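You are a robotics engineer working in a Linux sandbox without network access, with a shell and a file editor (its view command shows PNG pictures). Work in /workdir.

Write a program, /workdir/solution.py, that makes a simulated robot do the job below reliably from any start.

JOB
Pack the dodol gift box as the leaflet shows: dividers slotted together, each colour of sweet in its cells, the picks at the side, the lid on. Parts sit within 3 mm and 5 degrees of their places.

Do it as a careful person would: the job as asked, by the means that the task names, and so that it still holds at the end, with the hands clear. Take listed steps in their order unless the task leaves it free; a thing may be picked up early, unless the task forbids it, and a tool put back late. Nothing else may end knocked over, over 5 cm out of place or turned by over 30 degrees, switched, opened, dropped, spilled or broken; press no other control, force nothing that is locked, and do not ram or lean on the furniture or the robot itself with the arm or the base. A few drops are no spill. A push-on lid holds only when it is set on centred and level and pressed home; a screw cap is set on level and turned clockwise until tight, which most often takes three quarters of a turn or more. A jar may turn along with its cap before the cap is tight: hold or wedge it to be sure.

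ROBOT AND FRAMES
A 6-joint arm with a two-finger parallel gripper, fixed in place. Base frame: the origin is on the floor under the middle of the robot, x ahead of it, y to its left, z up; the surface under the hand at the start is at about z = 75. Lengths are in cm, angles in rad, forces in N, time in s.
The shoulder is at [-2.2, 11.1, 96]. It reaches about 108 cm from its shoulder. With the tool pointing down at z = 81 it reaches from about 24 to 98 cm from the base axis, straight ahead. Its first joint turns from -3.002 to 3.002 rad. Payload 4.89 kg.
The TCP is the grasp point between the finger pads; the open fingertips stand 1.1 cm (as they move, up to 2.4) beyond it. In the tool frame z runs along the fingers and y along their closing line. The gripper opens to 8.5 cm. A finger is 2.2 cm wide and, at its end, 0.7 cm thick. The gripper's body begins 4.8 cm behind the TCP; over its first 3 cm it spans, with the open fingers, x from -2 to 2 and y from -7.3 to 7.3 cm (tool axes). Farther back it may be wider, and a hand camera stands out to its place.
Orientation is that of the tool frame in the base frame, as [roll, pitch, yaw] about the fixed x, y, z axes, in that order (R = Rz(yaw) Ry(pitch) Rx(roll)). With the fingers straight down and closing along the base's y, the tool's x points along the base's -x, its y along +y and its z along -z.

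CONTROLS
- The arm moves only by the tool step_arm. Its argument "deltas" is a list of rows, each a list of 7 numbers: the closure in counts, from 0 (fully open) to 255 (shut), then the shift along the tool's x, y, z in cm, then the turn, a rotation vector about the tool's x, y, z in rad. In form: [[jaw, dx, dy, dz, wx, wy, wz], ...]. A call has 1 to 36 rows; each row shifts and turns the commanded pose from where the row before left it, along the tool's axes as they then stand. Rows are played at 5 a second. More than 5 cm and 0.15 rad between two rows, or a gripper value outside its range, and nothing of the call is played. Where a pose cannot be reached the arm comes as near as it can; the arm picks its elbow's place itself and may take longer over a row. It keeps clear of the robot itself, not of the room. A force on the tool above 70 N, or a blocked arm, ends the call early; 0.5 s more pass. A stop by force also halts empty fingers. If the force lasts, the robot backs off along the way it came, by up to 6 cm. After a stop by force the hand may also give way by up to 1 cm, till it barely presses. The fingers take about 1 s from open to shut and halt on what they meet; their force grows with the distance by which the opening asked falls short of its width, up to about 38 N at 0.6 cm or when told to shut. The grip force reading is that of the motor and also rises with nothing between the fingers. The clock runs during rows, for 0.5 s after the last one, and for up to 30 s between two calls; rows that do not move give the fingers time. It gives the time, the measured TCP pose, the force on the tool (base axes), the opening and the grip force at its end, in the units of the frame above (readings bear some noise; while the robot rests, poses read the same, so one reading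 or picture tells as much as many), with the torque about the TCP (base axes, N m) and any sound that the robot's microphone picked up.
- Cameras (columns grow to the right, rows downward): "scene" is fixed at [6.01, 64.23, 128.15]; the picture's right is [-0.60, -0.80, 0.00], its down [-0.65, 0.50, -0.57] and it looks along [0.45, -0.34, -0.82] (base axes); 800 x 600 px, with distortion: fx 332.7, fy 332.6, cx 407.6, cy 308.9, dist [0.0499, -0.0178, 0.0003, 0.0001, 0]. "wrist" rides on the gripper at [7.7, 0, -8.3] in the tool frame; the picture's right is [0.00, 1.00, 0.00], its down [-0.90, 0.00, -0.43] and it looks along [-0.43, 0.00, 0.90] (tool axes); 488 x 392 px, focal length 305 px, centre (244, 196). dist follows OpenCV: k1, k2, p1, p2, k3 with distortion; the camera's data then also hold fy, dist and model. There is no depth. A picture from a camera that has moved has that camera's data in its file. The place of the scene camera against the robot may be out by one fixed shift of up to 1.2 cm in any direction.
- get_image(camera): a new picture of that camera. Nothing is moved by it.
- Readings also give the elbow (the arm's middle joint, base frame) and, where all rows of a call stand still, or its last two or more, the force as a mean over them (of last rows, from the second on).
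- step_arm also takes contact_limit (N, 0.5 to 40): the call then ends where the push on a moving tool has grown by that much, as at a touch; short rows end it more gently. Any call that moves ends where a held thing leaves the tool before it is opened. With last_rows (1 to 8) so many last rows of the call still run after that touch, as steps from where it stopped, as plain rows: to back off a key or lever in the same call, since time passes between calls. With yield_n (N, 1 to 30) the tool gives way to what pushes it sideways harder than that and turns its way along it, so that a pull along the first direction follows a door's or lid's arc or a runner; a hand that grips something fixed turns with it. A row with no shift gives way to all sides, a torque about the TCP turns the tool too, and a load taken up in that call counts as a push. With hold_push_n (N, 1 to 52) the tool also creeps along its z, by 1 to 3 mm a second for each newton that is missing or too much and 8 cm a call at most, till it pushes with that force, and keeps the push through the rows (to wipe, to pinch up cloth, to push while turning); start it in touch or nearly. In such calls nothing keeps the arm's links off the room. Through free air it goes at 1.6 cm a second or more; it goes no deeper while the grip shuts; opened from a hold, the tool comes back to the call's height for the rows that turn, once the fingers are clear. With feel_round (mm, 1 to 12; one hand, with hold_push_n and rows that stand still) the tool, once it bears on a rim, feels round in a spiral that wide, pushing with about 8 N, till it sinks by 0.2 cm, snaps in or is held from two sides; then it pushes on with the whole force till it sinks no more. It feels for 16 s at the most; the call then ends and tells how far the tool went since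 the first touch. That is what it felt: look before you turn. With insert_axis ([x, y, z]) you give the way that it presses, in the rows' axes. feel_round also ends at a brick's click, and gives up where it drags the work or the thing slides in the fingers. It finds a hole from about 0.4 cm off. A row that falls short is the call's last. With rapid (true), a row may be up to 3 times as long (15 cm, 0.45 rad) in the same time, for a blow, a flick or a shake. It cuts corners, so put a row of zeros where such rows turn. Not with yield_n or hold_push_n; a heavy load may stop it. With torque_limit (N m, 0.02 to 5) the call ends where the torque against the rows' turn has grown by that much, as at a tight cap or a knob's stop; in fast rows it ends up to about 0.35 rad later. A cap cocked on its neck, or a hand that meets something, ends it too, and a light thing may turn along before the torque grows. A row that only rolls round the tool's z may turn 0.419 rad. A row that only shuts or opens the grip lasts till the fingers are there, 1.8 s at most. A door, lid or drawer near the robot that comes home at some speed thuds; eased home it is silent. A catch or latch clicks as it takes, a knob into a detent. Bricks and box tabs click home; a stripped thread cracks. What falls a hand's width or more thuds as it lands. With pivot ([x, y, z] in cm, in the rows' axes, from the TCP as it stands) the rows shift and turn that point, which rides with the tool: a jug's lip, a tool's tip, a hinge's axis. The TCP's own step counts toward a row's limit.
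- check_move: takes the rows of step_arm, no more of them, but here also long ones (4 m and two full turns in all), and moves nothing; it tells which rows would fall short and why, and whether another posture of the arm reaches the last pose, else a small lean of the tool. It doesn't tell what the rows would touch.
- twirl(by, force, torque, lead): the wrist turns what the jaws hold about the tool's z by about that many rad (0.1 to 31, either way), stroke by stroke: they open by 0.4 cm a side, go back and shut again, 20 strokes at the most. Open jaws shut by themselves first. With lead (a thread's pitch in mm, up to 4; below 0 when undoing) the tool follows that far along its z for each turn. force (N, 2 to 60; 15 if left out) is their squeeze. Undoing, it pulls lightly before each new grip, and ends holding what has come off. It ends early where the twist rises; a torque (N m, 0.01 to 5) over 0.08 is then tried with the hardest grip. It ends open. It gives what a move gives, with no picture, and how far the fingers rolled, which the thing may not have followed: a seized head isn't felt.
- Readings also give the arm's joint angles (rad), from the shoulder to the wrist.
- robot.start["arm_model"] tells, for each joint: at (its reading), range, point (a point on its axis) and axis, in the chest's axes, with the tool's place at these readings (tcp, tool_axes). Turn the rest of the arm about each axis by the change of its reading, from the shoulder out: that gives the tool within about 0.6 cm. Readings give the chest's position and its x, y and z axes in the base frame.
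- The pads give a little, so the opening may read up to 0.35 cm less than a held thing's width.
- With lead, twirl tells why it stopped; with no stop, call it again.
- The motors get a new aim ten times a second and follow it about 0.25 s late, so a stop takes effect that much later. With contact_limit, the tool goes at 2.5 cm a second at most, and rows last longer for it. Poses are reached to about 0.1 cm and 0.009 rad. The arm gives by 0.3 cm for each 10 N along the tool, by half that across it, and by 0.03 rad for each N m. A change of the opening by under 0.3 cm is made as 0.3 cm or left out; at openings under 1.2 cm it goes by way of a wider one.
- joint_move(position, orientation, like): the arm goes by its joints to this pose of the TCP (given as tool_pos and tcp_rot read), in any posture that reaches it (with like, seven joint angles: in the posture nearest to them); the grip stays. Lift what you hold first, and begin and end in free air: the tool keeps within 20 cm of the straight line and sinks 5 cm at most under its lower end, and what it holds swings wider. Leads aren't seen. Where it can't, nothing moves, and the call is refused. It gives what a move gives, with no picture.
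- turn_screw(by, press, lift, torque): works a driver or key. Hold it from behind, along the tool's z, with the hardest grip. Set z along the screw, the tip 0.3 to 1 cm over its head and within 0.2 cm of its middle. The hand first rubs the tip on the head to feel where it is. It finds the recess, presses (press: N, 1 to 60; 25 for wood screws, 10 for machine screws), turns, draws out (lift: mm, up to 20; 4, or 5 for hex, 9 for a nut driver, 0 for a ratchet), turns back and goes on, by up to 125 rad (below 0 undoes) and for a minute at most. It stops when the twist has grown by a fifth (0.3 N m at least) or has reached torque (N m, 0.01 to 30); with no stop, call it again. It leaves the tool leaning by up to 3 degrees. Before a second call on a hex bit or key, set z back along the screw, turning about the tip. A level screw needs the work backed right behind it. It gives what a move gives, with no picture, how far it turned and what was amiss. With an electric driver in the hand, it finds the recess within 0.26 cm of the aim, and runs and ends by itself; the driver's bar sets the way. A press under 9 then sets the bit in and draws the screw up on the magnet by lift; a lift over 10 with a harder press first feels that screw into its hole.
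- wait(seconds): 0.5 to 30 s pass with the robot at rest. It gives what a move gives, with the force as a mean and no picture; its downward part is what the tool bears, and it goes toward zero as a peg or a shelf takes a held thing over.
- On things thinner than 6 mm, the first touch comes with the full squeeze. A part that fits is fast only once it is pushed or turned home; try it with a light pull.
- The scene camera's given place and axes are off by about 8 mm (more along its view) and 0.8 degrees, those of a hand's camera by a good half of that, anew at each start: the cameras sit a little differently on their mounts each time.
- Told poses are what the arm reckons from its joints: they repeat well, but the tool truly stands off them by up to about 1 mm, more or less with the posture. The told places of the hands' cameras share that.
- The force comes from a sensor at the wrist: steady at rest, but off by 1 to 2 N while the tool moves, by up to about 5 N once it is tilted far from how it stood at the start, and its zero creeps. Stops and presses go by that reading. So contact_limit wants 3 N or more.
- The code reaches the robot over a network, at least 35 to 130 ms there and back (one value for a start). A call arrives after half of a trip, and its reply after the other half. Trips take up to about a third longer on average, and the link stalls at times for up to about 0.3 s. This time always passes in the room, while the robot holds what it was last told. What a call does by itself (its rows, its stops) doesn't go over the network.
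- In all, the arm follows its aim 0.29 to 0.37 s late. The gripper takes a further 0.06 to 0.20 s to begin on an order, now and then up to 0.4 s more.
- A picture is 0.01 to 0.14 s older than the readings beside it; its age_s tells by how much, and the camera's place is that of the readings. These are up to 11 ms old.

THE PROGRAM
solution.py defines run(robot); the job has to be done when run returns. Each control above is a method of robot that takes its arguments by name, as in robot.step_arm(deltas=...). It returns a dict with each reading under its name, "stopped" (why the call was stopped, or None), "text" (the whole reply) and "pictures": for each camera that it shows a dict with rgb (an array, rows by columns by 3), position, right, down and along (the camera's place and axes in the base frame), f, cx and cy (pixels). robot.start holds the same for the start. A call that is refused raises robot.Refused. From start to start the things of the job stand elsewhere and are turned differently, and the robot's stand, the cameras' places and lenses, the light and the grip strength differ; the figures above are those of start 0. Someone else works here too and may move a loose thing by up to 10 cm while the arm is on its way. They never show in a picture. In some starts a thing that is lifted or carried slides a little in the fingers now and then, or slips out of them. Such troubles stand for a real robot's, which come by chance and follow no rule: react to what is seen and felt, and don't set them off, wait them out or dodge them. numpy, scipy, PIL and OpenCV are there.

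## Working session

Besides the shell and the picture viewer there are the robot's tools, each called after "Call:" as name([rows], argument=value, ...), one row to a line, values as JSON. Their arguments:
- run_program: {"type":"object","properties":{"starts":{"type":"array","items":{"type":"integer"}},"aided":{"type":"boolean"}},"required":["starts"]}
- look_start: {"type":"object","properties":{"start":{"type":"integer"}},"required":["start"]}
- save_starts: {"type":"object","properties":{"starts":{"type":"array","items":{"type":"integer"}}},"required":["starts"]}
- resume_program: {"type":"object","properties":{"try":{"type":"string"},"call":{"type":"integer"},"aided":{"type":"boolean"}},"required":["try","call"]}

Start 0 reads:
time: 0.0
tool_pos: [40.59, 42.01, 99.45]
tcp_rot: [3.14, 0.0, -3.14]
force: [0.0, 0.0, 0.0]
wrist_torque: [0.0, 0.0, 0.0]
finger_gap: 8.51
grasp_force: 0.1
joint angles: [0.632, 0.148, 0.0, 1.799, 1.948, 1.569, 0.632]
elbow: [10.62, 4.28, 138.0]
chest position: [-0.0, 0.0, 96.01]
chest axes: [[1.0, 0.0004, 0.0], [-0.0004, 1.0, 0.0], [0.0, 0.0, 1.0]]
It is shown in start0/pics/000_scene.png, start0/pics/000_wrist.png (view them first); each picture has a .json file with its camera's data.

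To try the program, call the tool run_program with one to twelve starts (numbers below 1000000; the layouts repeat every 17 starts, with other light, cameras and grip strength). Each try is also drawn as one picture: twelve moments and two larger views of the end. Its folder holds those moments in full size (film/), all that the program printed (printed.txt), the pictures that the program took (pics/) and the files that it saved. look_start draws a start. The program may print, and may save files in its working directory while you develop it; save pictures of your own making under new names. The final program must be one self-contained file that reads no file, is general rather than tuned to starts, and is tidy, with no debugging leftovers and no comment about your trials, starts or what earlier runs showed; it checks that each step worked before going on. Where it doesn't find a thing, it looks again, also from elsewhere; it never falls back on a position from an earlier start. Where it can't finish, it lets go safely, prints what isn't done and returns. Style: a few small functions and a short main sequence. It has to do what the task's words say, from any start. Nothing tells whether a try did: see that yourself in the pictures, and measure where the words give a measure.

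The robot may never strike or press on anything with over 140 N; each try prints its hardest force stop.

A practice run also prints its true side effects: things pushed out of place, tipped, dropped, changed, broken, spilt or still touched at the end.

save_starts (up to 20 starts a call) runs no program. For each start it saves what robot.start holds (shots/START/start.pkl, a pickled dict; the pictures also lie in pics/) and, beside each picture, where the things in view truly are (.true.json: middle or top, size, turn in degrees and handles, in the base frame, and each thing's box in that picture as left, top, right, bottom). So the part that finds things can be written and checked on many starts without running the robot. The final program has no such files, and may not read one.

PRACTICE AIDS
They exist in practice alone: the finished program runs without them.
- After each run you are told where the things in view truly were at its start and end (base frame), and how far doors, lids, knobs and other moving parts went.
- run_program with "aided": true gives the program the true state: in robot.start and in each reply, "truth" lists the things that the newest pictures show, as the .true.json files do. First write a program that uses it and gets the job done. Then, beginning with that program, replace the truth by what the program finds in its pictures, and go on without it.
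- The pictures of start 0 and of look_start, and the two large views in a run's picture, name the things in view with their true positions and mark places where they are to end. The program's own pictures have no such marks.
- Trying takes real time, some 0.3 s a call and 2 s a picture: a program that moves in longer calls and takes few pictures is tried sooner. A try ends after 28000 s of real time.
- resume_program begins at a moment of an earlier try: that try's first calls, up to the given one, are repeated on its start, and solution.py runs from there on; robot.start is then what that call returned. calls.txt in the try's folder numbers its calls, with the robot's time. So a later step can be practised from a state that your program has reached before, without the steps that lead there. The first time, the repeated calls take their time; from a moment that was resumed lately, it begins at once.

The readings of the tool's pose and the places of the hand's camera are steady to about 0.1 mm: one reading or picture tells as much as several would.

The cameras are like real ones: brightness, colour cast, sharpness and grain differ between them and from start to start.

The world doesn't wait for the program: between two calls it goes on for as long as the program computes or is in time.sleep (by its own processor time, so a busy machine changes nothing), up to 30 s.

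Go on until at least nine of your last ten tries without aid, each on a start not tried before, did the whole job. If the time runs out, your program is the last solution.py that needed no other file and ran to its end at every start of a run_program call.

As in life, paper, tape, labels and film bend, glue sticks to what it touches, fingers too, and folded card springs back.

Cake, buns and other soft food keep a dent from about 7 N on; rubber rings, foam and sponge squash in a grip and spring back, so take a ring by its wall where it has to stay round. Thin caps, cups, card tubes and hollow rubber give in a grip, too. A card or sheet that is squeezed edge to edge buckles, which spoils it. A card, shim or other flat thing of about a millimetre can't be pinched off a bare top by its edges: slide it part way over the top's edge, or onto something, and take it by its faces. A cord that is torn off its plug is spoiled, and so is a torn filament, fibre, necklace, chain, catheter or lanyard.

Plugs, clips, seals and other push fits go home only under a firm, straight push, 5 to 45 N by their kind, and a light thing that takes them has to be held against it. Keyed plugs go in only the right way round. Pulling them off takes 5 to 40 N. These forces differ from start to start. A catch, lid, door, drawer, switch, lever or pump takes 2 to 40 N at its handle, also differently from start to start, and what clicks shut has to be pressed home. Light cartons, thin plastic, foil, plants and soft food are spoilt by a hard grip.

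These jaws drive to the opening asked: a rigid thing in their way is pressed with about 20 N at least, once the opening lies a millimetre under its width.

```bash
cd /workdir; ls -laR . | head -50; cat start0/pics/*.json; nproc; python3 -c "import cv2, numpy, scipy, sys; print(cv2.__version__, numpy.__version__, scipy.__version__, sys.version)"
```

```text
.:
total 16
drwxr-xr-x  4 agent agent 4096 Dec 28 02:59 .
drwxr-xr-x 22 root  root  4096 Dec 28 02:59 ..
drwxr-xr-x  2 agent agent 4096 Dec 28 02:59 pics
drwxr-xr-x  3 agent agent 4096 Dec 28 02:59 start0

./pics:
total 8
drwxr-xr-x 2 agent agent 4096 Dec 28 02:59 .
drwxr-xr-x 4 agent agent 4096 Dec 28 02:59 ..

./start0:
total 12
drwxr-xr-x 3 agent agent 4096 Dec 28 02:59 .
drwxr-xr-x 4 agent agent 4096 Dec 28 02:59 ..
drwxr-xr-x 2 agent agent 4096 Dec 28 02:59 pics

./start0/pics:
total 880
drwxr-xr-x 2 agent agent   4096 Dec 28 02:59 .
drwxr-xr-x 3 agent agent   4096 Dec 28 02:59 ..
-rw-r--r-- 1 agent agent    271 Jan  1  1970 000_scene.json
-rw-r--r-- 1 agent agent 646785 Jan  1  1970 000_scene.png
-rw-r--r-- 1 agent agent    191 Jan  1  1970 000_wrist.json
-rw-r--r-- 1 agent agent 234466 Jan  1  1970 000_wrist.png
{"position": [6.01, 64.23, 128.15], "right": [-0.605, -0.7962, 0.0], "down": [-0.6548, 0.4975, -0.569], "along": [0.453, -0.3442, -0.8224], "f": 332.7, "cx": 407.6, "cy": 308.9, "fy": 332.6, "dist": [0.0499, -0.0178, 0.0003, 0.0001, 0], "model": "radial", "age_s": 0.076}{"position": [32.9, 41.86, 107.73], "right": [-0.0002, 1.0, 0.0009], "down": [0.903, -0.0002, 0.4296], "along": [0.4296, 0.0008, -0.903], "f": 305.1, "cx": 244.0, "cy": 196.0, "age_s": 0.046}2
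4.12.0 2.3.5 1.16.1 3.13.15 (main, Aug  5 2026, 12:25:43) [GCC 15.3.0]
```

View /workdir/start0/pics/000_scene.png

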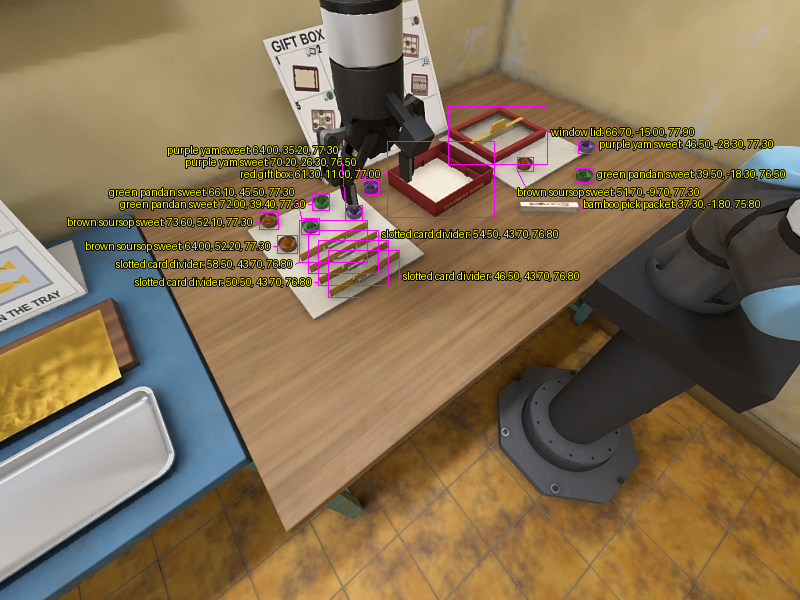

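View /workdir/start0/pics/000_wrist.png

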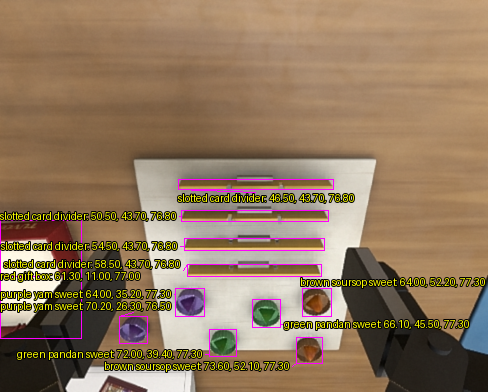

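Call:
save_starts(starts=[0,1,2,3,4,5,6,7,8,9,10,11,12,13,14,15,16])

```text
shots/0: start.pkl, pics/000_scene.true.json, pics/000_wrist.true.json
shots/1: start.pkl, pics/000_scene.true.json, pics/000_wrist.true.json
shots/2: start.pkl, pics/000_scene.true.json, pics/000_wrist.true.json
shots/3: start.pkl, pics/000_scene.true.json, pics/000_wrist.true.json
shots/4: start.pkl, pics/000_scene.true.json, pics/000_wrist.true.json
shots/5: start.pkl, pics/000_scene.true.json, pics/000_wrist.true.json
shots/6: start.pkl, pics/000_scene.true.json, pics/000_wrist.true.json
shots/7: start.pkl, pics/000_scene.true.json, pics/000_wrist.true.json
shots/8: start.pkl, pics/000_scene.true.json, pics/000_wrist.true.json
shots/9: start.pkl, pics/000_scene.true.json, pics/000_wrist.true.json
shots/10: start.pkl, pics/000_scene.true.json, pics/000_wrist.true.json
shots/11: start.pkl, pics/000_scene.true.json, pics/000_wrist.true.json
shots/12: start.pkl, pics/000_scene.true.json, pics/000_wrist.true.json
shots/13: start.pkl, pics/000_scene.true.json, pics/000_wrist.true.json
shots/14: start.pkl, pics/000_scene.true.json, pics/000_wrist.true.json
shots/15: start.pkl, 
shots/16: start.pkl, pics/000_scene.true.json, pics/000_wrist.true.json
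```

```bash
cd /workdir; ls -R shots/0 shots/15; cat shots/0/pics/000_scene.true.json; echo; python3 -c "
import pickle
s=pickle.load(open('shots/0/start.pkl','rb'))
for k,v in s.items():
    if k=='pictures':
        for c,p in v.items(): print(c,{a:(b if a!='rgb' else b.shape) for a,b in p.items()})
    else: print(k,repr(v))
"
```

```text
shots/0:
pics
start.pkl

shots/0/pics:
000_scene.json
000_scene.png
000_scene.true.json
000_wrist.json
000_wrist.png
000_wrist.true.json

shots/15:
pics
start.pkl

shots/15/pics:
000_scene.json
000_scene.png
000_wrist.json
000_wrist.png
{"time_s": 0.0, "things": [{"name": "red gift box", "centre": [61.3, 11.0, 77.0], "size": [19.9, 17.4, 4.0], "yaw": -87.0, "tilt": 0, "foot_top_z": [75.0, 79.0], "box": [387, 141, 494, 217]}, {"name": "slotted card divider", "centre": [46.5, 43.7, 76.8], "size": [16.7, 0.3, 2.0], "yaw": -90.0, "tilt": 0, "foot_top_z": [75.8, 77.8], "box": [328, 250, 399, 297]}, {"name": "slotted card divider", "centre": [50.5, 43.7, 76.8], "size": [16.7, 0.3, 2.0], "yaw": -90.0, "tilt": 0, "foot_top_z": [75.8, 77.8], "box": [318, 240, 388, 285]}, {"name": "slotted card divider", "centre": [54.5, 43.7, 76.8], "size": [16.7, 0.3, 2.0], "yaw": -90.0, "tilt": 180, "foot_top_z": [75.8, 77.8], "box": [308, 230, 378, 273]}, {"name": "slotted card divider", "centre": [58.5, 43.7, 76.8], "size": [16.7, 0.3, 2.0], "yaw": -90.0, "tilt": 180, "foot_top_z": [75.8, 77.8], "box": [299, 220, 367, 262]}, {"name": "brown soursop sweet", "centre": [73.6, 52.1, 77.3], "size": [3.8, 3.8, 3.0], "yaw": -19.0, "tilt": 0, "foot_top_z": [75.8, 78.7], "box": [259, 212, 278, 229]}, {"name": "brown soursop sweet", "centre": [64.0, 52.2, 77.3], "size": [3.8, 3.8, 3.0], "yaw": 51.0, "tilt": 0, "foot_top_z": [75.8, 78.7], "box": [277, 235, 297, 253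]}, {"name": "brown soursop sweet", "centre": [51.7, -9.7, 77.3], "size": [3.8, 3.8, 3.0], "yaw": -90.0, "tilt": 0, "foot_top_z": [75.8, 78.7], "box": [517, 157, 533, 171]}, {"name": "green pandan sweet", "centre": [72.0, 39.4, 77.3], "size": [3.8, 3.8, 3.0], "yaw": 148.0, "tilt": 0, "foot_top_z": [75.8, 78.7], "box": [312, 194, 329, 210]}, {"name": "green pandan sweet", "centre": [66.1, 45.5, 77.3], "size": [3.8, 3.8, 3.0], "yaw": -10.0, "tilt": 0, "foot_top_z": [75.8, 78.7], "box": [301, 218, 319, 234]}, {"name": "green pandan sweet", "centre": [39.5, -18.3, 76.5], "size": [3.8, 3.8, 3.0], "yaw": 147.0, "tilt": 0, "foot_top_z": [75.0, 77.9], "box": [575, 168, 593, 182]}, {"name": "purple yam sweet", "centre": [70.2, 26.3, 76.5], "size": [3.8, 3.8, 3.0], "yaw": -41.0, "tilt": 0, "foot_top_z": [75.0, 77.9], "box": [363, 180, 378, 194]}, {"name": "purple yam sweet", "centre": [64.0, 35.2, 77.3], "size": [3.8, 3.8, 3.0], "yaw": 145.0, "tilt": 0, "foot_top_z": [75.8, 78.7], "box": [345, 205, 362, 220]}, {"name": "purple yam sweet", "centre": [46.5, -28.3, 77.3], "size": [3.8, 3.8, 3.0], "yaw": 148.0, "tilt": 0, "foot_top_z": [75.8, 78.7], "box": [578, 139, 595, 153]}, {"name": "bamboo pick packet", "centre": [37.3, -1.8, 75.8], "size": [13.0, 1.6, 1.6], "yaw": -132.0, "tilt": 0, "foot_top_z": [75.0, 76.6], "box": [519, 201, 579, 213]}, {"name": "window lid", "centre": [66.7, -15.0, 77.9], "size": [20.7, 18.2, 4.3], "yaw": -90.0, "tilt": 0, "foot_top_z": [75.8, 80.1], "box": [448, 106, 547, 164]}]}
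stopped None
text 'time: 0.0\ntool_pos: [40.59, 42.01, 99.45]\ntcp_rot: [3.14, 0.0, -3.14]\nforce: [0.0, 0.0, 0.0]\nwrist_torque: [0.0, 0.0, 0.0]\nfinger_gap: 8.51\ngrasp_force: 0.1\njoint angles: [0.632, 0.148, 0.0, 1.799, 1.948, 1.569, 0.632]\nelbow: [10.62, 4.28, 138.0]\nchest position: [-0.0, 0.0, 96.01]\nchest axes: [[1.0, 0.0004, 0.0], [-0.0004, 1.0, 0.0], [0.0, 0.0, 1.0]]'
time 0.0
tool_pos [40.59, 42.01, 99.45]
tcp_rot [3.14, 0.0, -3.14]
force [0.0, 0.0, 0.0]
wrist_torque [0.0, 0.0, 0.0]
finger_gap 8.51
grasp_force 0.1
joint angles [0.632, 0.148, 0.0, 1.799, 1.948, 1.569, 0.632]
elbow [10.62, 4.28, 138.0]
chest position [-0.0, 0.0, 96.01]
chest axes [[1.0, 0.0004, 0.0], [-0.0004, 1.0, 0.0], [0.0, 0.0, 1.0]]
scene {'position': array([  6.01,  64.23, 128.15]), 'right': array([-0.605 , -0.7962,  0.    ]), 'down': array([-0.6548,  0.4975, -0.569 ]), 'along': array([ 0.453 , -0.3442, -0.8224]), 'f': 332.7, 'cx': 407.6, 'cy': 308.9, 'fy': 332.6, 'dist': array([ 0.0499, -0.0178,  0.0003,  0.0001,  0.    ]), 'model': 'radial', 'age_s': 0.076, 'rgb': (600, 800, 3)}
wrist {'position': array([ 32.9 ,  41.86, 107.73]), 'right': array([-2.e-04,  1.e+00,  9.e-04]), 'down': array([ 9.030e-01, -2.000e-04,  4.296e-01]), 'along': array([ 4.296e-01,  8.000e-04, -9.030e-01]), 'f': 305.1, 'cx': 244.0, 'cy': 196.0, 'age_s': 0.046, 'rgb': (392, 488, 3)}
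arm_model {'at': [0.63216, 0.148, 0.0, 1.79891, 1.94726, 1.56957, 0.63163], 'range': [[-2.96706, 2.96706], [-1.65806, 1.95477], [0.0, 0.0], [0.03491, 2.86234], [-1.15192, 4.76475], [-2.96706, 2.96706], [-3.05433, 3.05433]], 'point': [[6.0, 0.0, 0.0], [-2.15, 11.13, 0.0], [-2.15, 11.13, 0.0], [10.64, 4.27, 42.04], [40.06, 25.81, 27.63], [32.55, 36.06, 27.63], [40.61, 41.98, 17.64]], 'axis': [[0.0, 0.0, 1.0], [-0.5909, 0.8067, 0.0], [0.0, 0.0, 0.0], [-0.5909, 0.8067, 0.0], [0.5909, -0.8067, 0.0], [-0.8067, -0.5909, -0.0003], [-0.0005, 0.0012, -1.0]], 'slides': [False, False, False, False, False, False, False], 'tcp': [40.61, 41.99, 3.43], 'tool_axes': [[-1.0, -0.0006, 0.0005], [-0.0006, 1.0, 0.0012], [-0.0005, 0.0012, -1.0]]}
```

```bash
cd /workdir; python3 -c "
import json,pickle
for i in range(17):
    s=pickle.load(open(f'shots/{i}/start.pkl','rb'))
    p=s['pictures']['scene']
    print('==',i,s['tool_pos'],s['tcp_rot'],p['position'],p['along'],p['f'],p.get('dist'),p['rgb'].shape, s['pictures']['wrist']['f'], s['pictures']['wrist']['rgb'].shape, s['chest position'])
    try: t=json.load(open(f'shots/{i}/pics/000_scene.true.json'))
    except: continue
    for x in t['things']:
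        print('   ',x['name'][:22].ljust(22),x['centre'],x['size'],x['yaw'],x['tilt'], {k:v for k,v in x.items() if k not in ('name','centre','size','yaw','tilt','box','foot_top_z')} or '')
" > layouts.txt; head -130 layouts.txt; grep == layouts.txt
```

```text
== 0 [40.59, 42.01, 99.45] [3.14, 0.0, -3.14] [  6.01  64.23 128.15] [ 0.453  -0.3442 -0.8224] 332.7 [ 0.0499 -0.0178  0.0003  0.0001  0.    ] (600, 800, 3) 305.1 (392, 488, 3) [-0.0, 0.0, 96.01]
    red gift box           [61.3, 11.0, 77.0] [19.9, 17.4, 4.0] -87.0 0 
    slotted card divider   [46.5, 43.7, 76.8] [16.7, 0.3, 2.0] -90.0 0 
    slotted card divider   [50.5, 43.7, 76.8] [16.7, 0.3, 2.0] -90.0 0 
    slotted card divider   [54.5, 43.7, 76.8] [16.7, 0.3, 2.0] -90.0 180 
    slotted card divider   [58.5, 43.7, 76.8] [16.7, 0.3, 2.0] -90.0 180 
    brown soursop sweet    [73.6, 52.1, 77.3] [3.8, 3.8, 3.0] -19.0 0 
    brown soursop sweet    [64.0, 52.2, 77.3] [3.8, 3.8, 3.0] 51.0 0 
    brown soursop sweet    [51.7, -9.7, 77.3] [3.8, 3.8, 3.0] -90.0 0 
    green pandan sweet     [72.0, 39.4, 77.3] [3.8, 3.8, 3.0] 148.0 0 
    green pandan sweet     [66.1, 45.5, 77.3] [3.8, 3.8, 3.0] -10.0 0 
    green pandan sweet     [39.5, -18.3, 76.5] [3.8, 3.8, 3.0] 147.0 0 
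    purple yam sweet       [70.2, 26.3, 76.5] [3.8, 3.8, 3.0] -41.0 0 
    purple yam sweet       [64.0, 35.2, 77.3] [3.8, 3.8, 3.0] 145.0 0 
    purple yam sweet       [46.5, -28.3, 77.3] [3.8, 3.8, 3.0] 148.0 0 
    bamboo pick packet     [37.3, -1.8, 75.8] [13.0, 1.6, 1.6] -132.0 0 
    window lid             [66.7, -15.0, 77.9] [20.7, 18.2, 4.3] -90.0 0 
== 1 [26.03, 57.22, 106.14] [-3.142, 0.0, -3.142] [ 40.48  64.   144.05] [ 0.2174 -0.4458 -0.8683] 370.1 [ 0.0499 -0.0178  0.0003  0.0001  0.    ] (600, 800, 3) 305.1 (392, 488, 3) [-0.01, 0.01, 96.02]
    red gift box           [60.8, 13.2, 77.0] [19.9, 17.4, 4.0] -173.0 0 
    slotted card divider   [47.5, 44.2, 76.8] [16.7, 0.3, 2.0] -91.0 0 
    slotted card divider   [51.5, 44.1, 76.8] [16.7, 0.3, 2.0] -91.0 0 
    slotted card divider   [55.5, 44.0, 76.8] [16.7, 0.3, 2.0] -91.0 180 
    slotted card divider   [59.5, 43.9, 76.8] [16.7, 0.3, 2.0] -91.0 180 
    brown soursop sweet    [74.3, 54.4, 77.3] [3.8, 3.8, 3.0] 58.0 0 
    brown soursop sweet    [67.0, 58.6, 76.9] [3.8, 3.8, 3.0] -64.0 17 
    brown soursop sweet    [53.1, -5.5, 77.3] [3.8, 3.8, 3.0] -112.0 0 
    green pandan sweet     [71.5, 41.7, 77.3] [3.8, 3.8, 3.0] -29.0 0 
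    green pandan sweet     [64.3, 48.2, 77.3] [3.8, 3.8, 3.0] 123.0 0 
    green pandan sweet     [43.7, -17.1, 77.3] [3.8, 3.8, 3.0] -172.0 0 
    purple yam sweet       [73.5, 33.3, 77.3] [3.8, 3.8, 3.0] -130.0 0 
    purple yam sweet       [64.7, 35.3, 77.3] [3.8, 3.8, 3.0] 144.0 0 
    purple yam sweet       [46.8, -28.8, 77.1] [3.8, 3.8, 3.0] -113.0 28 
    bamboo pick packet     [42.9, -4.9, 76.2] [13.0, 1.6, 1.6] 97.0 9 
    window lid             [64.4, -17.7, 77.9] [20.7, 18.2, 4.3] -101.0 0 
== 2 [52.39, 19.92, 108.42] [3.142, 0.0, 3.141] [  6.6   49.06 128.74] [ 0.7135 -0.418  -0.5623] 416.4 [ 0.0499 -0.0178  0.0003  0.0001  0.    ] (600, 800, 3) 305.1 (392, 488, 3) [-0.01, 0.0, 95.99]
    red gift box           [68.0, 15.9, 77.0] [19.9, 17.4, 4.0] 4.0 0 
    slotted card divider   [61.5, 43.7, 76.8] [16.7, 0.3, 2.0] -90.0 0 
    slotted card divider   [65.5, 43.7, 76.8] [16.7, 0.3, 2.0] -90.0 0 
    slotted card divider   [69.5, 43.7, 76.8] [16.7, 0.3, 2.0] -90.0 180 
    slotted card divider   [73.5, 43.7, 76.8] [16.7, 0.3, 2.0] -90.0 180 
    brown soursop sweet    [86.0, 52.2, 77.3] [3.8, 3.8, 3.0] -90.0 0 
    brown soursop sweet    [79.0, 52.2, 77.3] [3.8, 3.8, 3.0] 51.0 0 
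    brown soursop sweet    [66.0, -7.7, 77.3] [3.8, 3.8, 3.0] -168.0 0 
    green pandan sweet     [87.8, 41.5, 77.3] [3.8, 3.8, 3.0] -2.0 0 
    green pandan sweet     [79.0, 43.7, 77.3] [3.8, 3.8, 3.0] 98.0 0 
    green pandan sweet     [54.0, -12.2, 76.5] [3.8, 3.8, 3.0] -41.0 0 
    purple yam sweet       [86.0, 35.2, 77.3] [3.8, 3.8, 3.0] 4.0 0 
    purple yam sweet       [77.0, 29.0, 76.9] [3.8, 3.8, 3.0] 113.0 19 
    purple yam sweet       [67.0, -25.8, 77.3] [3.8, 3.8, 3.0] 93.0 0 
    bamboo pick packet     [45.4, -10.4, 75.8] [13.0, 1.6, 1.6] 67.0 0 
    window lid             [80.0, -16.2, 77.9] [20.7, 18.2, 4.3] -90.0 0 
== 3 [52.03, 33.18, 109.24] [3.142, 0.002, -3.142] [  6.12  63.41 128.87] [ 0.4974 -0.7075 -0.5021] 344.0 [ 0.0499 -0.0178  0.0003  0.0001  0.    ] (600, 800, 3) 305.1 (392, 488, 3) [0.0, -0.0, 96.0]
    red gift box           [75.8, 5.9, 77.0] [19.9, 17.4, 4.0] 180.0 0 
    slotted card divider   [56.5, 38.7, 76.8] [16.7, 0.3, 2.0] -90.0 0 
    slotted card divider   [60.5, 38.7, 76.8] [16.7, 0.3, 2.0] -90.0 0 
    slotted card divider   [64.5, 38.7, 76.8] [16.7, 0.3, 2.0] -90.0 180 
    slotted card divider   [68.5, 38.7, 76.8] [16.7, 0.3, 2.0] -90.0 180 
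    brown soursop sweet    [82.5, 51.4, 77.3] [3.8, 3.8, 3.0] -91.0 0 
    brown soursop sweet    [74.0, 47.2, 77.3] [3.8, 3.8, 3.0] 51.0 0 
    brown soursop sweet    [60.8, -12.3, 77.3] [3.8, 3.8, 3.0] -169.0 0 
    green pandan sweet     [84.7, 40.5, 77.3] [3.8, 3.8, 3.0] -132.0 0 
    green pandan sweet     [77.6, 39.3, 77.3] [3.8, 3.8, 3.0] -169.0 0 
    green pandan sweet     [54.1, -18.0, 77.3] [3.8, 3.8, 3.0] -107.0 0 
    purple yam sweet       [82.9, 19.9, 76.5] [3.8, 3.8, 3.0] 57.0 0 
    purple yam sweet       [78.6, 30.2, 77.3] [3.8, 3.8, 3.0] 93.0 0 
    purple yam sweet       [54.7, -31.3, 77.3] [3.8, 3.8, 3.0] -67.0 0 
    bamboo pick packet     [51.0, -7.7, 76.2] [13.0, 1.6, 1.6] -67.0 7 
    window lid             [74.6, -21.1, 77.9] [20.7, 18.2, 4.3] -91.0 0 
== 4 [59.72, 2.03, 102.74] [3.142, 0.0, -3.14] [ 41.13  49.3  128.19] [ 0.5026 -0.3119 -0.8063] 339.9 [ 0.0499 -0.0178  0.0003  0.0001  0.    ] (600, 800, 3) 305.1 (392, 488, 3) [0.01, 0.01, 95.98]
    red gift box           [72.7, 26.4, 77.0] [19.9, 17.4, 4.0] 27.0 0 
    slotted card divider   [56.5, 58.7, 76.8] [16.7, 0.3, 2.0] -90.0 0 
    slotted card divider   [60.5, 58.7, 76.8] [16.7, 0.3, 2.0] -90.0 0 
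    slotted card divider   [64.5, 58.7, 76.8] [16.7, 0.3, 2.0] -90.0 180 
    slotted card divider   [68.5, 58.7, 76.8] [16.7, 0.3, 2.0] -90.0 180 
    brown soursop sweet    [82.1, 66.1, 77.3] [3.8, 3.8, 3.0] 89.0 0 
    brown soursop sweet    [73.8, 71.7, 77.3] [3.8, 3.8, 3.0] 97.0 0 
    brown soursop sweet    [59.6, 8.8, 77.3] [3.8, 3.8, 3.0] -102.0 0 
    green pandan sweet     [82.4, 57.2, 77.3] [3.8, 3.8, 3.0] -87.0 0 
    green pandan sweet     [74.0, 58.7, 77.3] [3.8, 3.8, 3.0] 98.0 0 
    green pandan sweet     [60.4, -2.6, 77.3] [3.8, 3.8, 3.0] -118.0 0 
    purple yam sweet       [84.0, 46.4, 77.3] [3.8, 3.8, 3.0] -111.0 0 
    purple yam sweet       [73.5, 42.8, 76.5] [3.8, 3.8, 3.0] 9.0 0 
    purple yam sweet       [53.4, -15.7, 77.1] [3.8, 3.8, 3.0] -114.0 28 
    bamboo pick packet     [51.3, -2.4, 76.3] [13.0, 1.6, 1.6] 121.0 8 
    window lid             [78.5, -10.1, 77.8] [20.7, 18.2, 4.3] 159.0 3 
== 5 [57.42, 26.87, 101.93] [-3.142, 0.0, -3.141] [ 23.21  63.89 128.47] [ 0.5406 -0.4933 -0.6814] 414.1 [ 0.0499 -0.0178  0.0003  0.0001  0.    ] (600, 800, 3) 305.1 (392, 488, 3) [0.01, -0.0, 96.0]
    red gift box           [53.3, 20.2, 77.0] [19.9, 17.4, 4.0] 117.0 0 
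    slotted card divider   [47.0, 52.4, 76.8] [16.7, 0.3, 2.0] -91.0 0 
    slotted card divider   [51.0, 52.4, 76.8] [16.7, 0.3, 2.0] -91.0 0 
    slotted card divider   [55.0, 52.3, 76.8] [16.7, 0.3, 2.0] -91.0 180 
    slotted card divider   [59.0, 52.3, 76.8] [16.7, 0.3, 2.0] -91.0 180 
    brown soursop sweet    [71.6, 60.6, 77.3] [3.8, 3.8, 3.0] -91.0 0 
    brown soursop sweet    [64.6, 60.7, 77.3] [3.8, 3.8, 3.0] 50.0 0 
    brown soursop sweet    [52.7, -0.7, 77.3] [3.8, 3.8, 3.0] -163.0 0 
    green pandan sweet     [72.4, 54.3, 77.3] [3.8, 3.8, 3.0] -144.0 0 
    green pandan sweet     [64.8, 50.8, 77.3] [3.8, 3.8, 3.0] 86.0 0 
    green pandan sweet     [51.3, -11.6, 77.3] [3.8, 3.8, 3.0] -122.0 0 
    purple yam sweet       [70.0, 23.0, 76.5] [3.8, 3.8, 3.0] -25.0 0 
    purple yam sweet       [64.2, 37.8, 77.0] [3.8, 3.8, 3.0] 106.0 22 
    purple yam sweet       [38.0, -16.6, 76.5] [3.8, 3.8, 3.0] -121.0 0 
    bamboo pick packet     [40.9, -3.8, 76.3] [13.0, 1.6, 1.6] 126.0 6 
    window lid             [65.3, -11.9, 77.9] [20.7, 18.2, 4.3] -91.0 0 
== 6 [12.12, 41.66, 100.14] [-3.141, 0.0, -3.142] [ 39.74  64.24 143.9 ] [-0.1158 -0.3356 -0.9349] 311.3 [ 0.0499 -0.0178  0.0003  0.0001  0.    ] (600, 800, 3) 305.1 (392, 488, 3) [-0.0, -0.01, 96.01]
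    red gift box           [74.3, 27.0, 77.0] [19.9, 17.4, 4.0] -103.0 0 
    slotted card divider   [56.5, 58.7, 76.8] [16.7, 0.3, 2.0] -90.0 0 
    slotted card divider   [60.5, 58.7, 76.8] [16.7, 0.3, 2.0] -90.0 0 
    slotted card divider   [64.5, 58.7, 76.8] [16.7, 0.3, 2.0] -90.0 180 
    slotted card divider   [68.5, 58.7, 76.8] [16.7, 0.3, 2.0] -90.0 180 
    brown soursop sweet    [79.6, 69.8, 77.3] [3.8, 3.8, 3.0] 76.0 0 
    brown soursop sweet    [72.1, 69.9, 77.3] [3.8, 3.8, 3.0] 83.0 0 
    brown soursop sweet    [59.0, 11.4, 77.3] [3.8, 3.8, 3.0] -156.0 0 
    green pandan sweet     [80.8, 61.1, 77.3] [3.8, 3.8, 3.0] 78.0 0 
    green pandan sweet     [71.8, 63.1, 77.3] [3.8, 3.8, 3.0] 90.0 0 
    green pandan sweet     [54.9, 3.6, 77.3] [3.8, 3.8, 3.0] 73.0 0 
    purple yam sweet       [77.1, 43.1, 76.5] [3.8, 3.8, 3.0] 149.0 0 
    purple yam sweet       [74.0, 50.2, 77.3] [3.8, 3.8, 3.0] 145.0 0 
    purple yam sweet       [59.9, -15.5, 77.0] [3.8, 3.8, 3.0] 103.0 25 
    bamboo pick packet     [40.7, 5.0, 75.8] [13.0, 1.6, 1.6] -174.0 0 
    window lid             [75.0, -1.2, 77.9] [20.7, 18.2, 4.3] -90.0 0 
== 7 [33.88, 45.82, 108.62] [3.141, 0.0, -3.142] [  6.84  64.15 129.04] [ 0.8198 -0.38   -0.4283] 380.2 [ 0.0499 -0.0178  0.0003  0.0001  0.    ] (600, 800, 3) 305.1 (392, 488, 3) [0.0, -0.0, 96.02]
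    red gift box           [70.4, 28.9, 77.0] [19.9, 17.4, 4.0] -85.0 0 
    slotted card divider   [56.5, 58.7, 76.8] [16.7, 0.3, 2.0] -90.0 0 
    slotted card divider   [60.5, 58.7, 76.8] [16.7, 0.3, 2.0] -90.0 0 
    slotted card divider   [64.5, 58.7, 76.8] [16.7, 0.3, 2.0] -90.0 180 
    slotted card divider   [68.5, 58.7, 76.8] [16.7, 0.3, 2.0] -90.0 180 
    brown soursop sweet    [83.2, 65.7, 77.3] [3.8, 3.8, 3.0] 60.0 0 
    brown soursop sweet    [76.2, 69.5, 77.3] [3.8, 3.8, 3.0] 166.0 0 
    brown soursop sweet    [59.5, 11.4, 77.3] [3.8, 3.8, 3.0] 145.0 0 
    green pandan sweet     [84.3, 57.7, 77.3] [3.8, 3.8, 3.0] -168.0 0 
    green pandan sweet     [74.0, 58.7, 77.3] [3.8, 3.8, 3.0] 98.0 0 
== 0 [40.59, 42.01, 99.45] [3.14, 0.0, -3.14] [  6.01  64.23 128.15] [ 0.453  -0.3442 -0.8224] 332.7 [ 0.0499 -0.0178  0.0003  0.0001  0.    ] (600, 800, 3) 305.1 (392, 488, 3) [-0.0, 0.0, 96.01]
== 1 [26.03, 57.22, 106.14] [-3.142, 0.0, -3.142] [ 40.48  64.   144.05] [ 0.2174 -0.4458 -0.8683] 370.1 [ 0.0499 -0.0178  0.0003  0.0001  0.    ] (600, 800, 3) 305.1 (392, 488, 3) [-0.01, 0.01, 96.02]
== 2 [52.39, 19.92, 108.42] [3.142, 0.0, 3.141] [  6.6   49.06 128.74] [ 0.7135 -0.418  -0.5623] 416.4 [ 0.0499 -0.0178  0.0003  0.0001  0.    ] (600, 800, 3) 305.1 (392, 488, 3) [-0.01, 0.0, 95.99]
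== 3 [52.03, 33.18, 109.24] [3.142, 0.002, -3.142] [  6.12  63.41 128.87] [ 0.4974 -0.7075 -0.5021] 344.0 [ 0.0499 -0.0178  0.0003  0.0001  0.    ] (600, 800, 3) 305.1 (392, 488, 3) [0.0, -0.0, 96.0]
== 4 [59.72, 2.03, 102.74] [3.142, 0.0, -3.14] [ 41.13  49.3  128.19] [ 0.5026 -0.3119 -0.8063] 339.9 [ 0.0499 -0.0178  0.0003  0.0001  0.    ] (600, 800, 3) 305.1 (392, 488, 3) [0.01, 0.01, 95.98]
== 5 [57.42, 26.87, 101.93] [-3.142, 0.0, -3.141] [ 23.21  63.89 128.47] [ 0.5406 -0.4933 -0.6814] 414.1 [ 0.0499 -0.0178  0.0003  0.0001  0.    ] (600, 800, 3) 305.1 (392, 488, 3) [0.01, -0.0, 96.0]
== 6 [12.12, 41.66, 100.14] [-3.141, 0.0, -3.142] [ 39.74  64.24 143.9 ] [-0.1158 -0.3356 -0.9349] 311.3 [ 0.0499 -0.0178  0.0003  0.0001  0.    ] (600, 800, 3) 305.1 (392, 488, 3) [-0.0, -0.01, 96.01]
== 7 [33.88, 45.82, 108.62] [3.141, 0.0, -3.142] [  6.84  64.15 129.04] [ 0.8198 -0.38   -0.4283] 380.2 [ 0.0499 -0.0178  0.0003  0.0001  0.    ] (600, 800, 3) 305.1 (392, 488, 3) [0.0, -0.0, 96.02]
== 8 [56.91, 23.82, 104.77] [-3.138, 0.003, -3.137] [ 23.39  49.18 128.43] [ 0.6152 -0.3679 -0.6973] 368.6 [ 0.0499 -0.0178  0.0003  0.0001  0.    ] (600, 800, 3) 305.1 (392, 488, 3) [-0.01, -0.01, 96.0]
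== 9 [62.03, -11.8, 104.0] [-3.141, 0.0, -3.141] [ 41.05  49.08 128.24] [ 0.4698 -0.4074 -0.7831] 303.6 [ 0.0499 -0.0178  0.0003  0.0001  0.    ] (600, 800, 3) 305.1 (392, 488, 3) [0.01, 0.02, 95.99]
== 10 [34.36, 37.81, 109.97] [-3.142, 0.0, 3.141] [ 40.5   48.86 128.13] [ 0.222  -0.5078 -0.8324] 368.6 [ 0.0499 -0.0178  0.0003  0.0001  0.    ] (600, 800, 3) 305.1 (392, 488, 3) [-0.01, -0.01, 95.99]
== 11 [45.68, -12.71, 101.33] [3.14, 0.0, 3.14] [ 41.07  49.21 128.18] [ 0.4744 -0.3519 -0.8069] 310.1 [ 0.0499 -0.0178  0.0003  0.0001  0.    ] (600, 800, 3) 305.1 (392, 488, 3) [-0.0, 0.01, 95.99]
== 12 [12.96, 42.83, 109.86] [-3.141, 0.0, -3.14] [ 22.37  63.65 128.24] [ 0.1649 -0.6016 -0.7816] 360.6 [ 0.0499 -0.0178  0.0003  0.0001  0.    ] (600, 800, 3) 305.1 (392, 488, 3) [0.0, 0.01, 95.99]
== 13 [55.89, -4.25, 109.83] [-3.142, 0.0, 3.141] [ 23.01  48.87 144.34] [ 0.4496 -0.5027 -0.7383] 383.6 [ 0.0499 -0.0178  0.0003  0.0001  0.    ] (600, 800, 3) 305.1 (392, 488, 3) [-0.0, 0.0, 96.01]
== 14 [55.64, 32.34, 101.75] [-3.141, 0.0, 3.14] [ 22.59  49.38 143.92] [ 0.2599 -0.2746 -0.9258] 335.4 [ 0.0499 -0.0178  0.0003  0.0001  0.    ] (600, 800, 3) 305.1 (392, 488, 3) [0.01, 0.01, 95.99]
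== 15 [55.89, -4.09, 106.18] [3.141, 0.0, 3.141] [ 40.38  48.93 144.07] [ 0.1695 -0.4792 -0.8612] 343.8 [ 0.0499 -0.0178  0.0003  0.0001  0.    ] (600, 800, 3) 305.1 (392, 488, 3) [0.02, -0.01, 95.99]
== 16 [40.14, 42.43, 105.13] [-3.141, 0.0, -3.141] [ 41.19  63.97 144.4 ] [ 0.5311 -0.4601 -0.7115] 359.2 [ 0.0499 -0.0178  0.0003  0.0001  0.    ] (600, 800, 3) 305.1 (392, 488, 3) [-0.0, 0.01, 95.98]
```

```bash
cd /workdir; python3 -c "
import cv2,numpy as np
for k in range(0,17,6):
    ims=[cv2.imread(f'shots/{i}/pics/000_scene.png') for i in range(k,min(k+6,17))]
    while len(ims)<6: ims.append(np.zeros_like(ims[0]))
    ims=[cv2.resize(i,(800,600)) for i in ims]
    cv2.imwrite(f'm{k}.png',np.vstack([np.hstack(ims[0:2]),np.hstack(ims[2:4]),np.hstack(ims[4:6])]))
"
```

```text
(no output)
```

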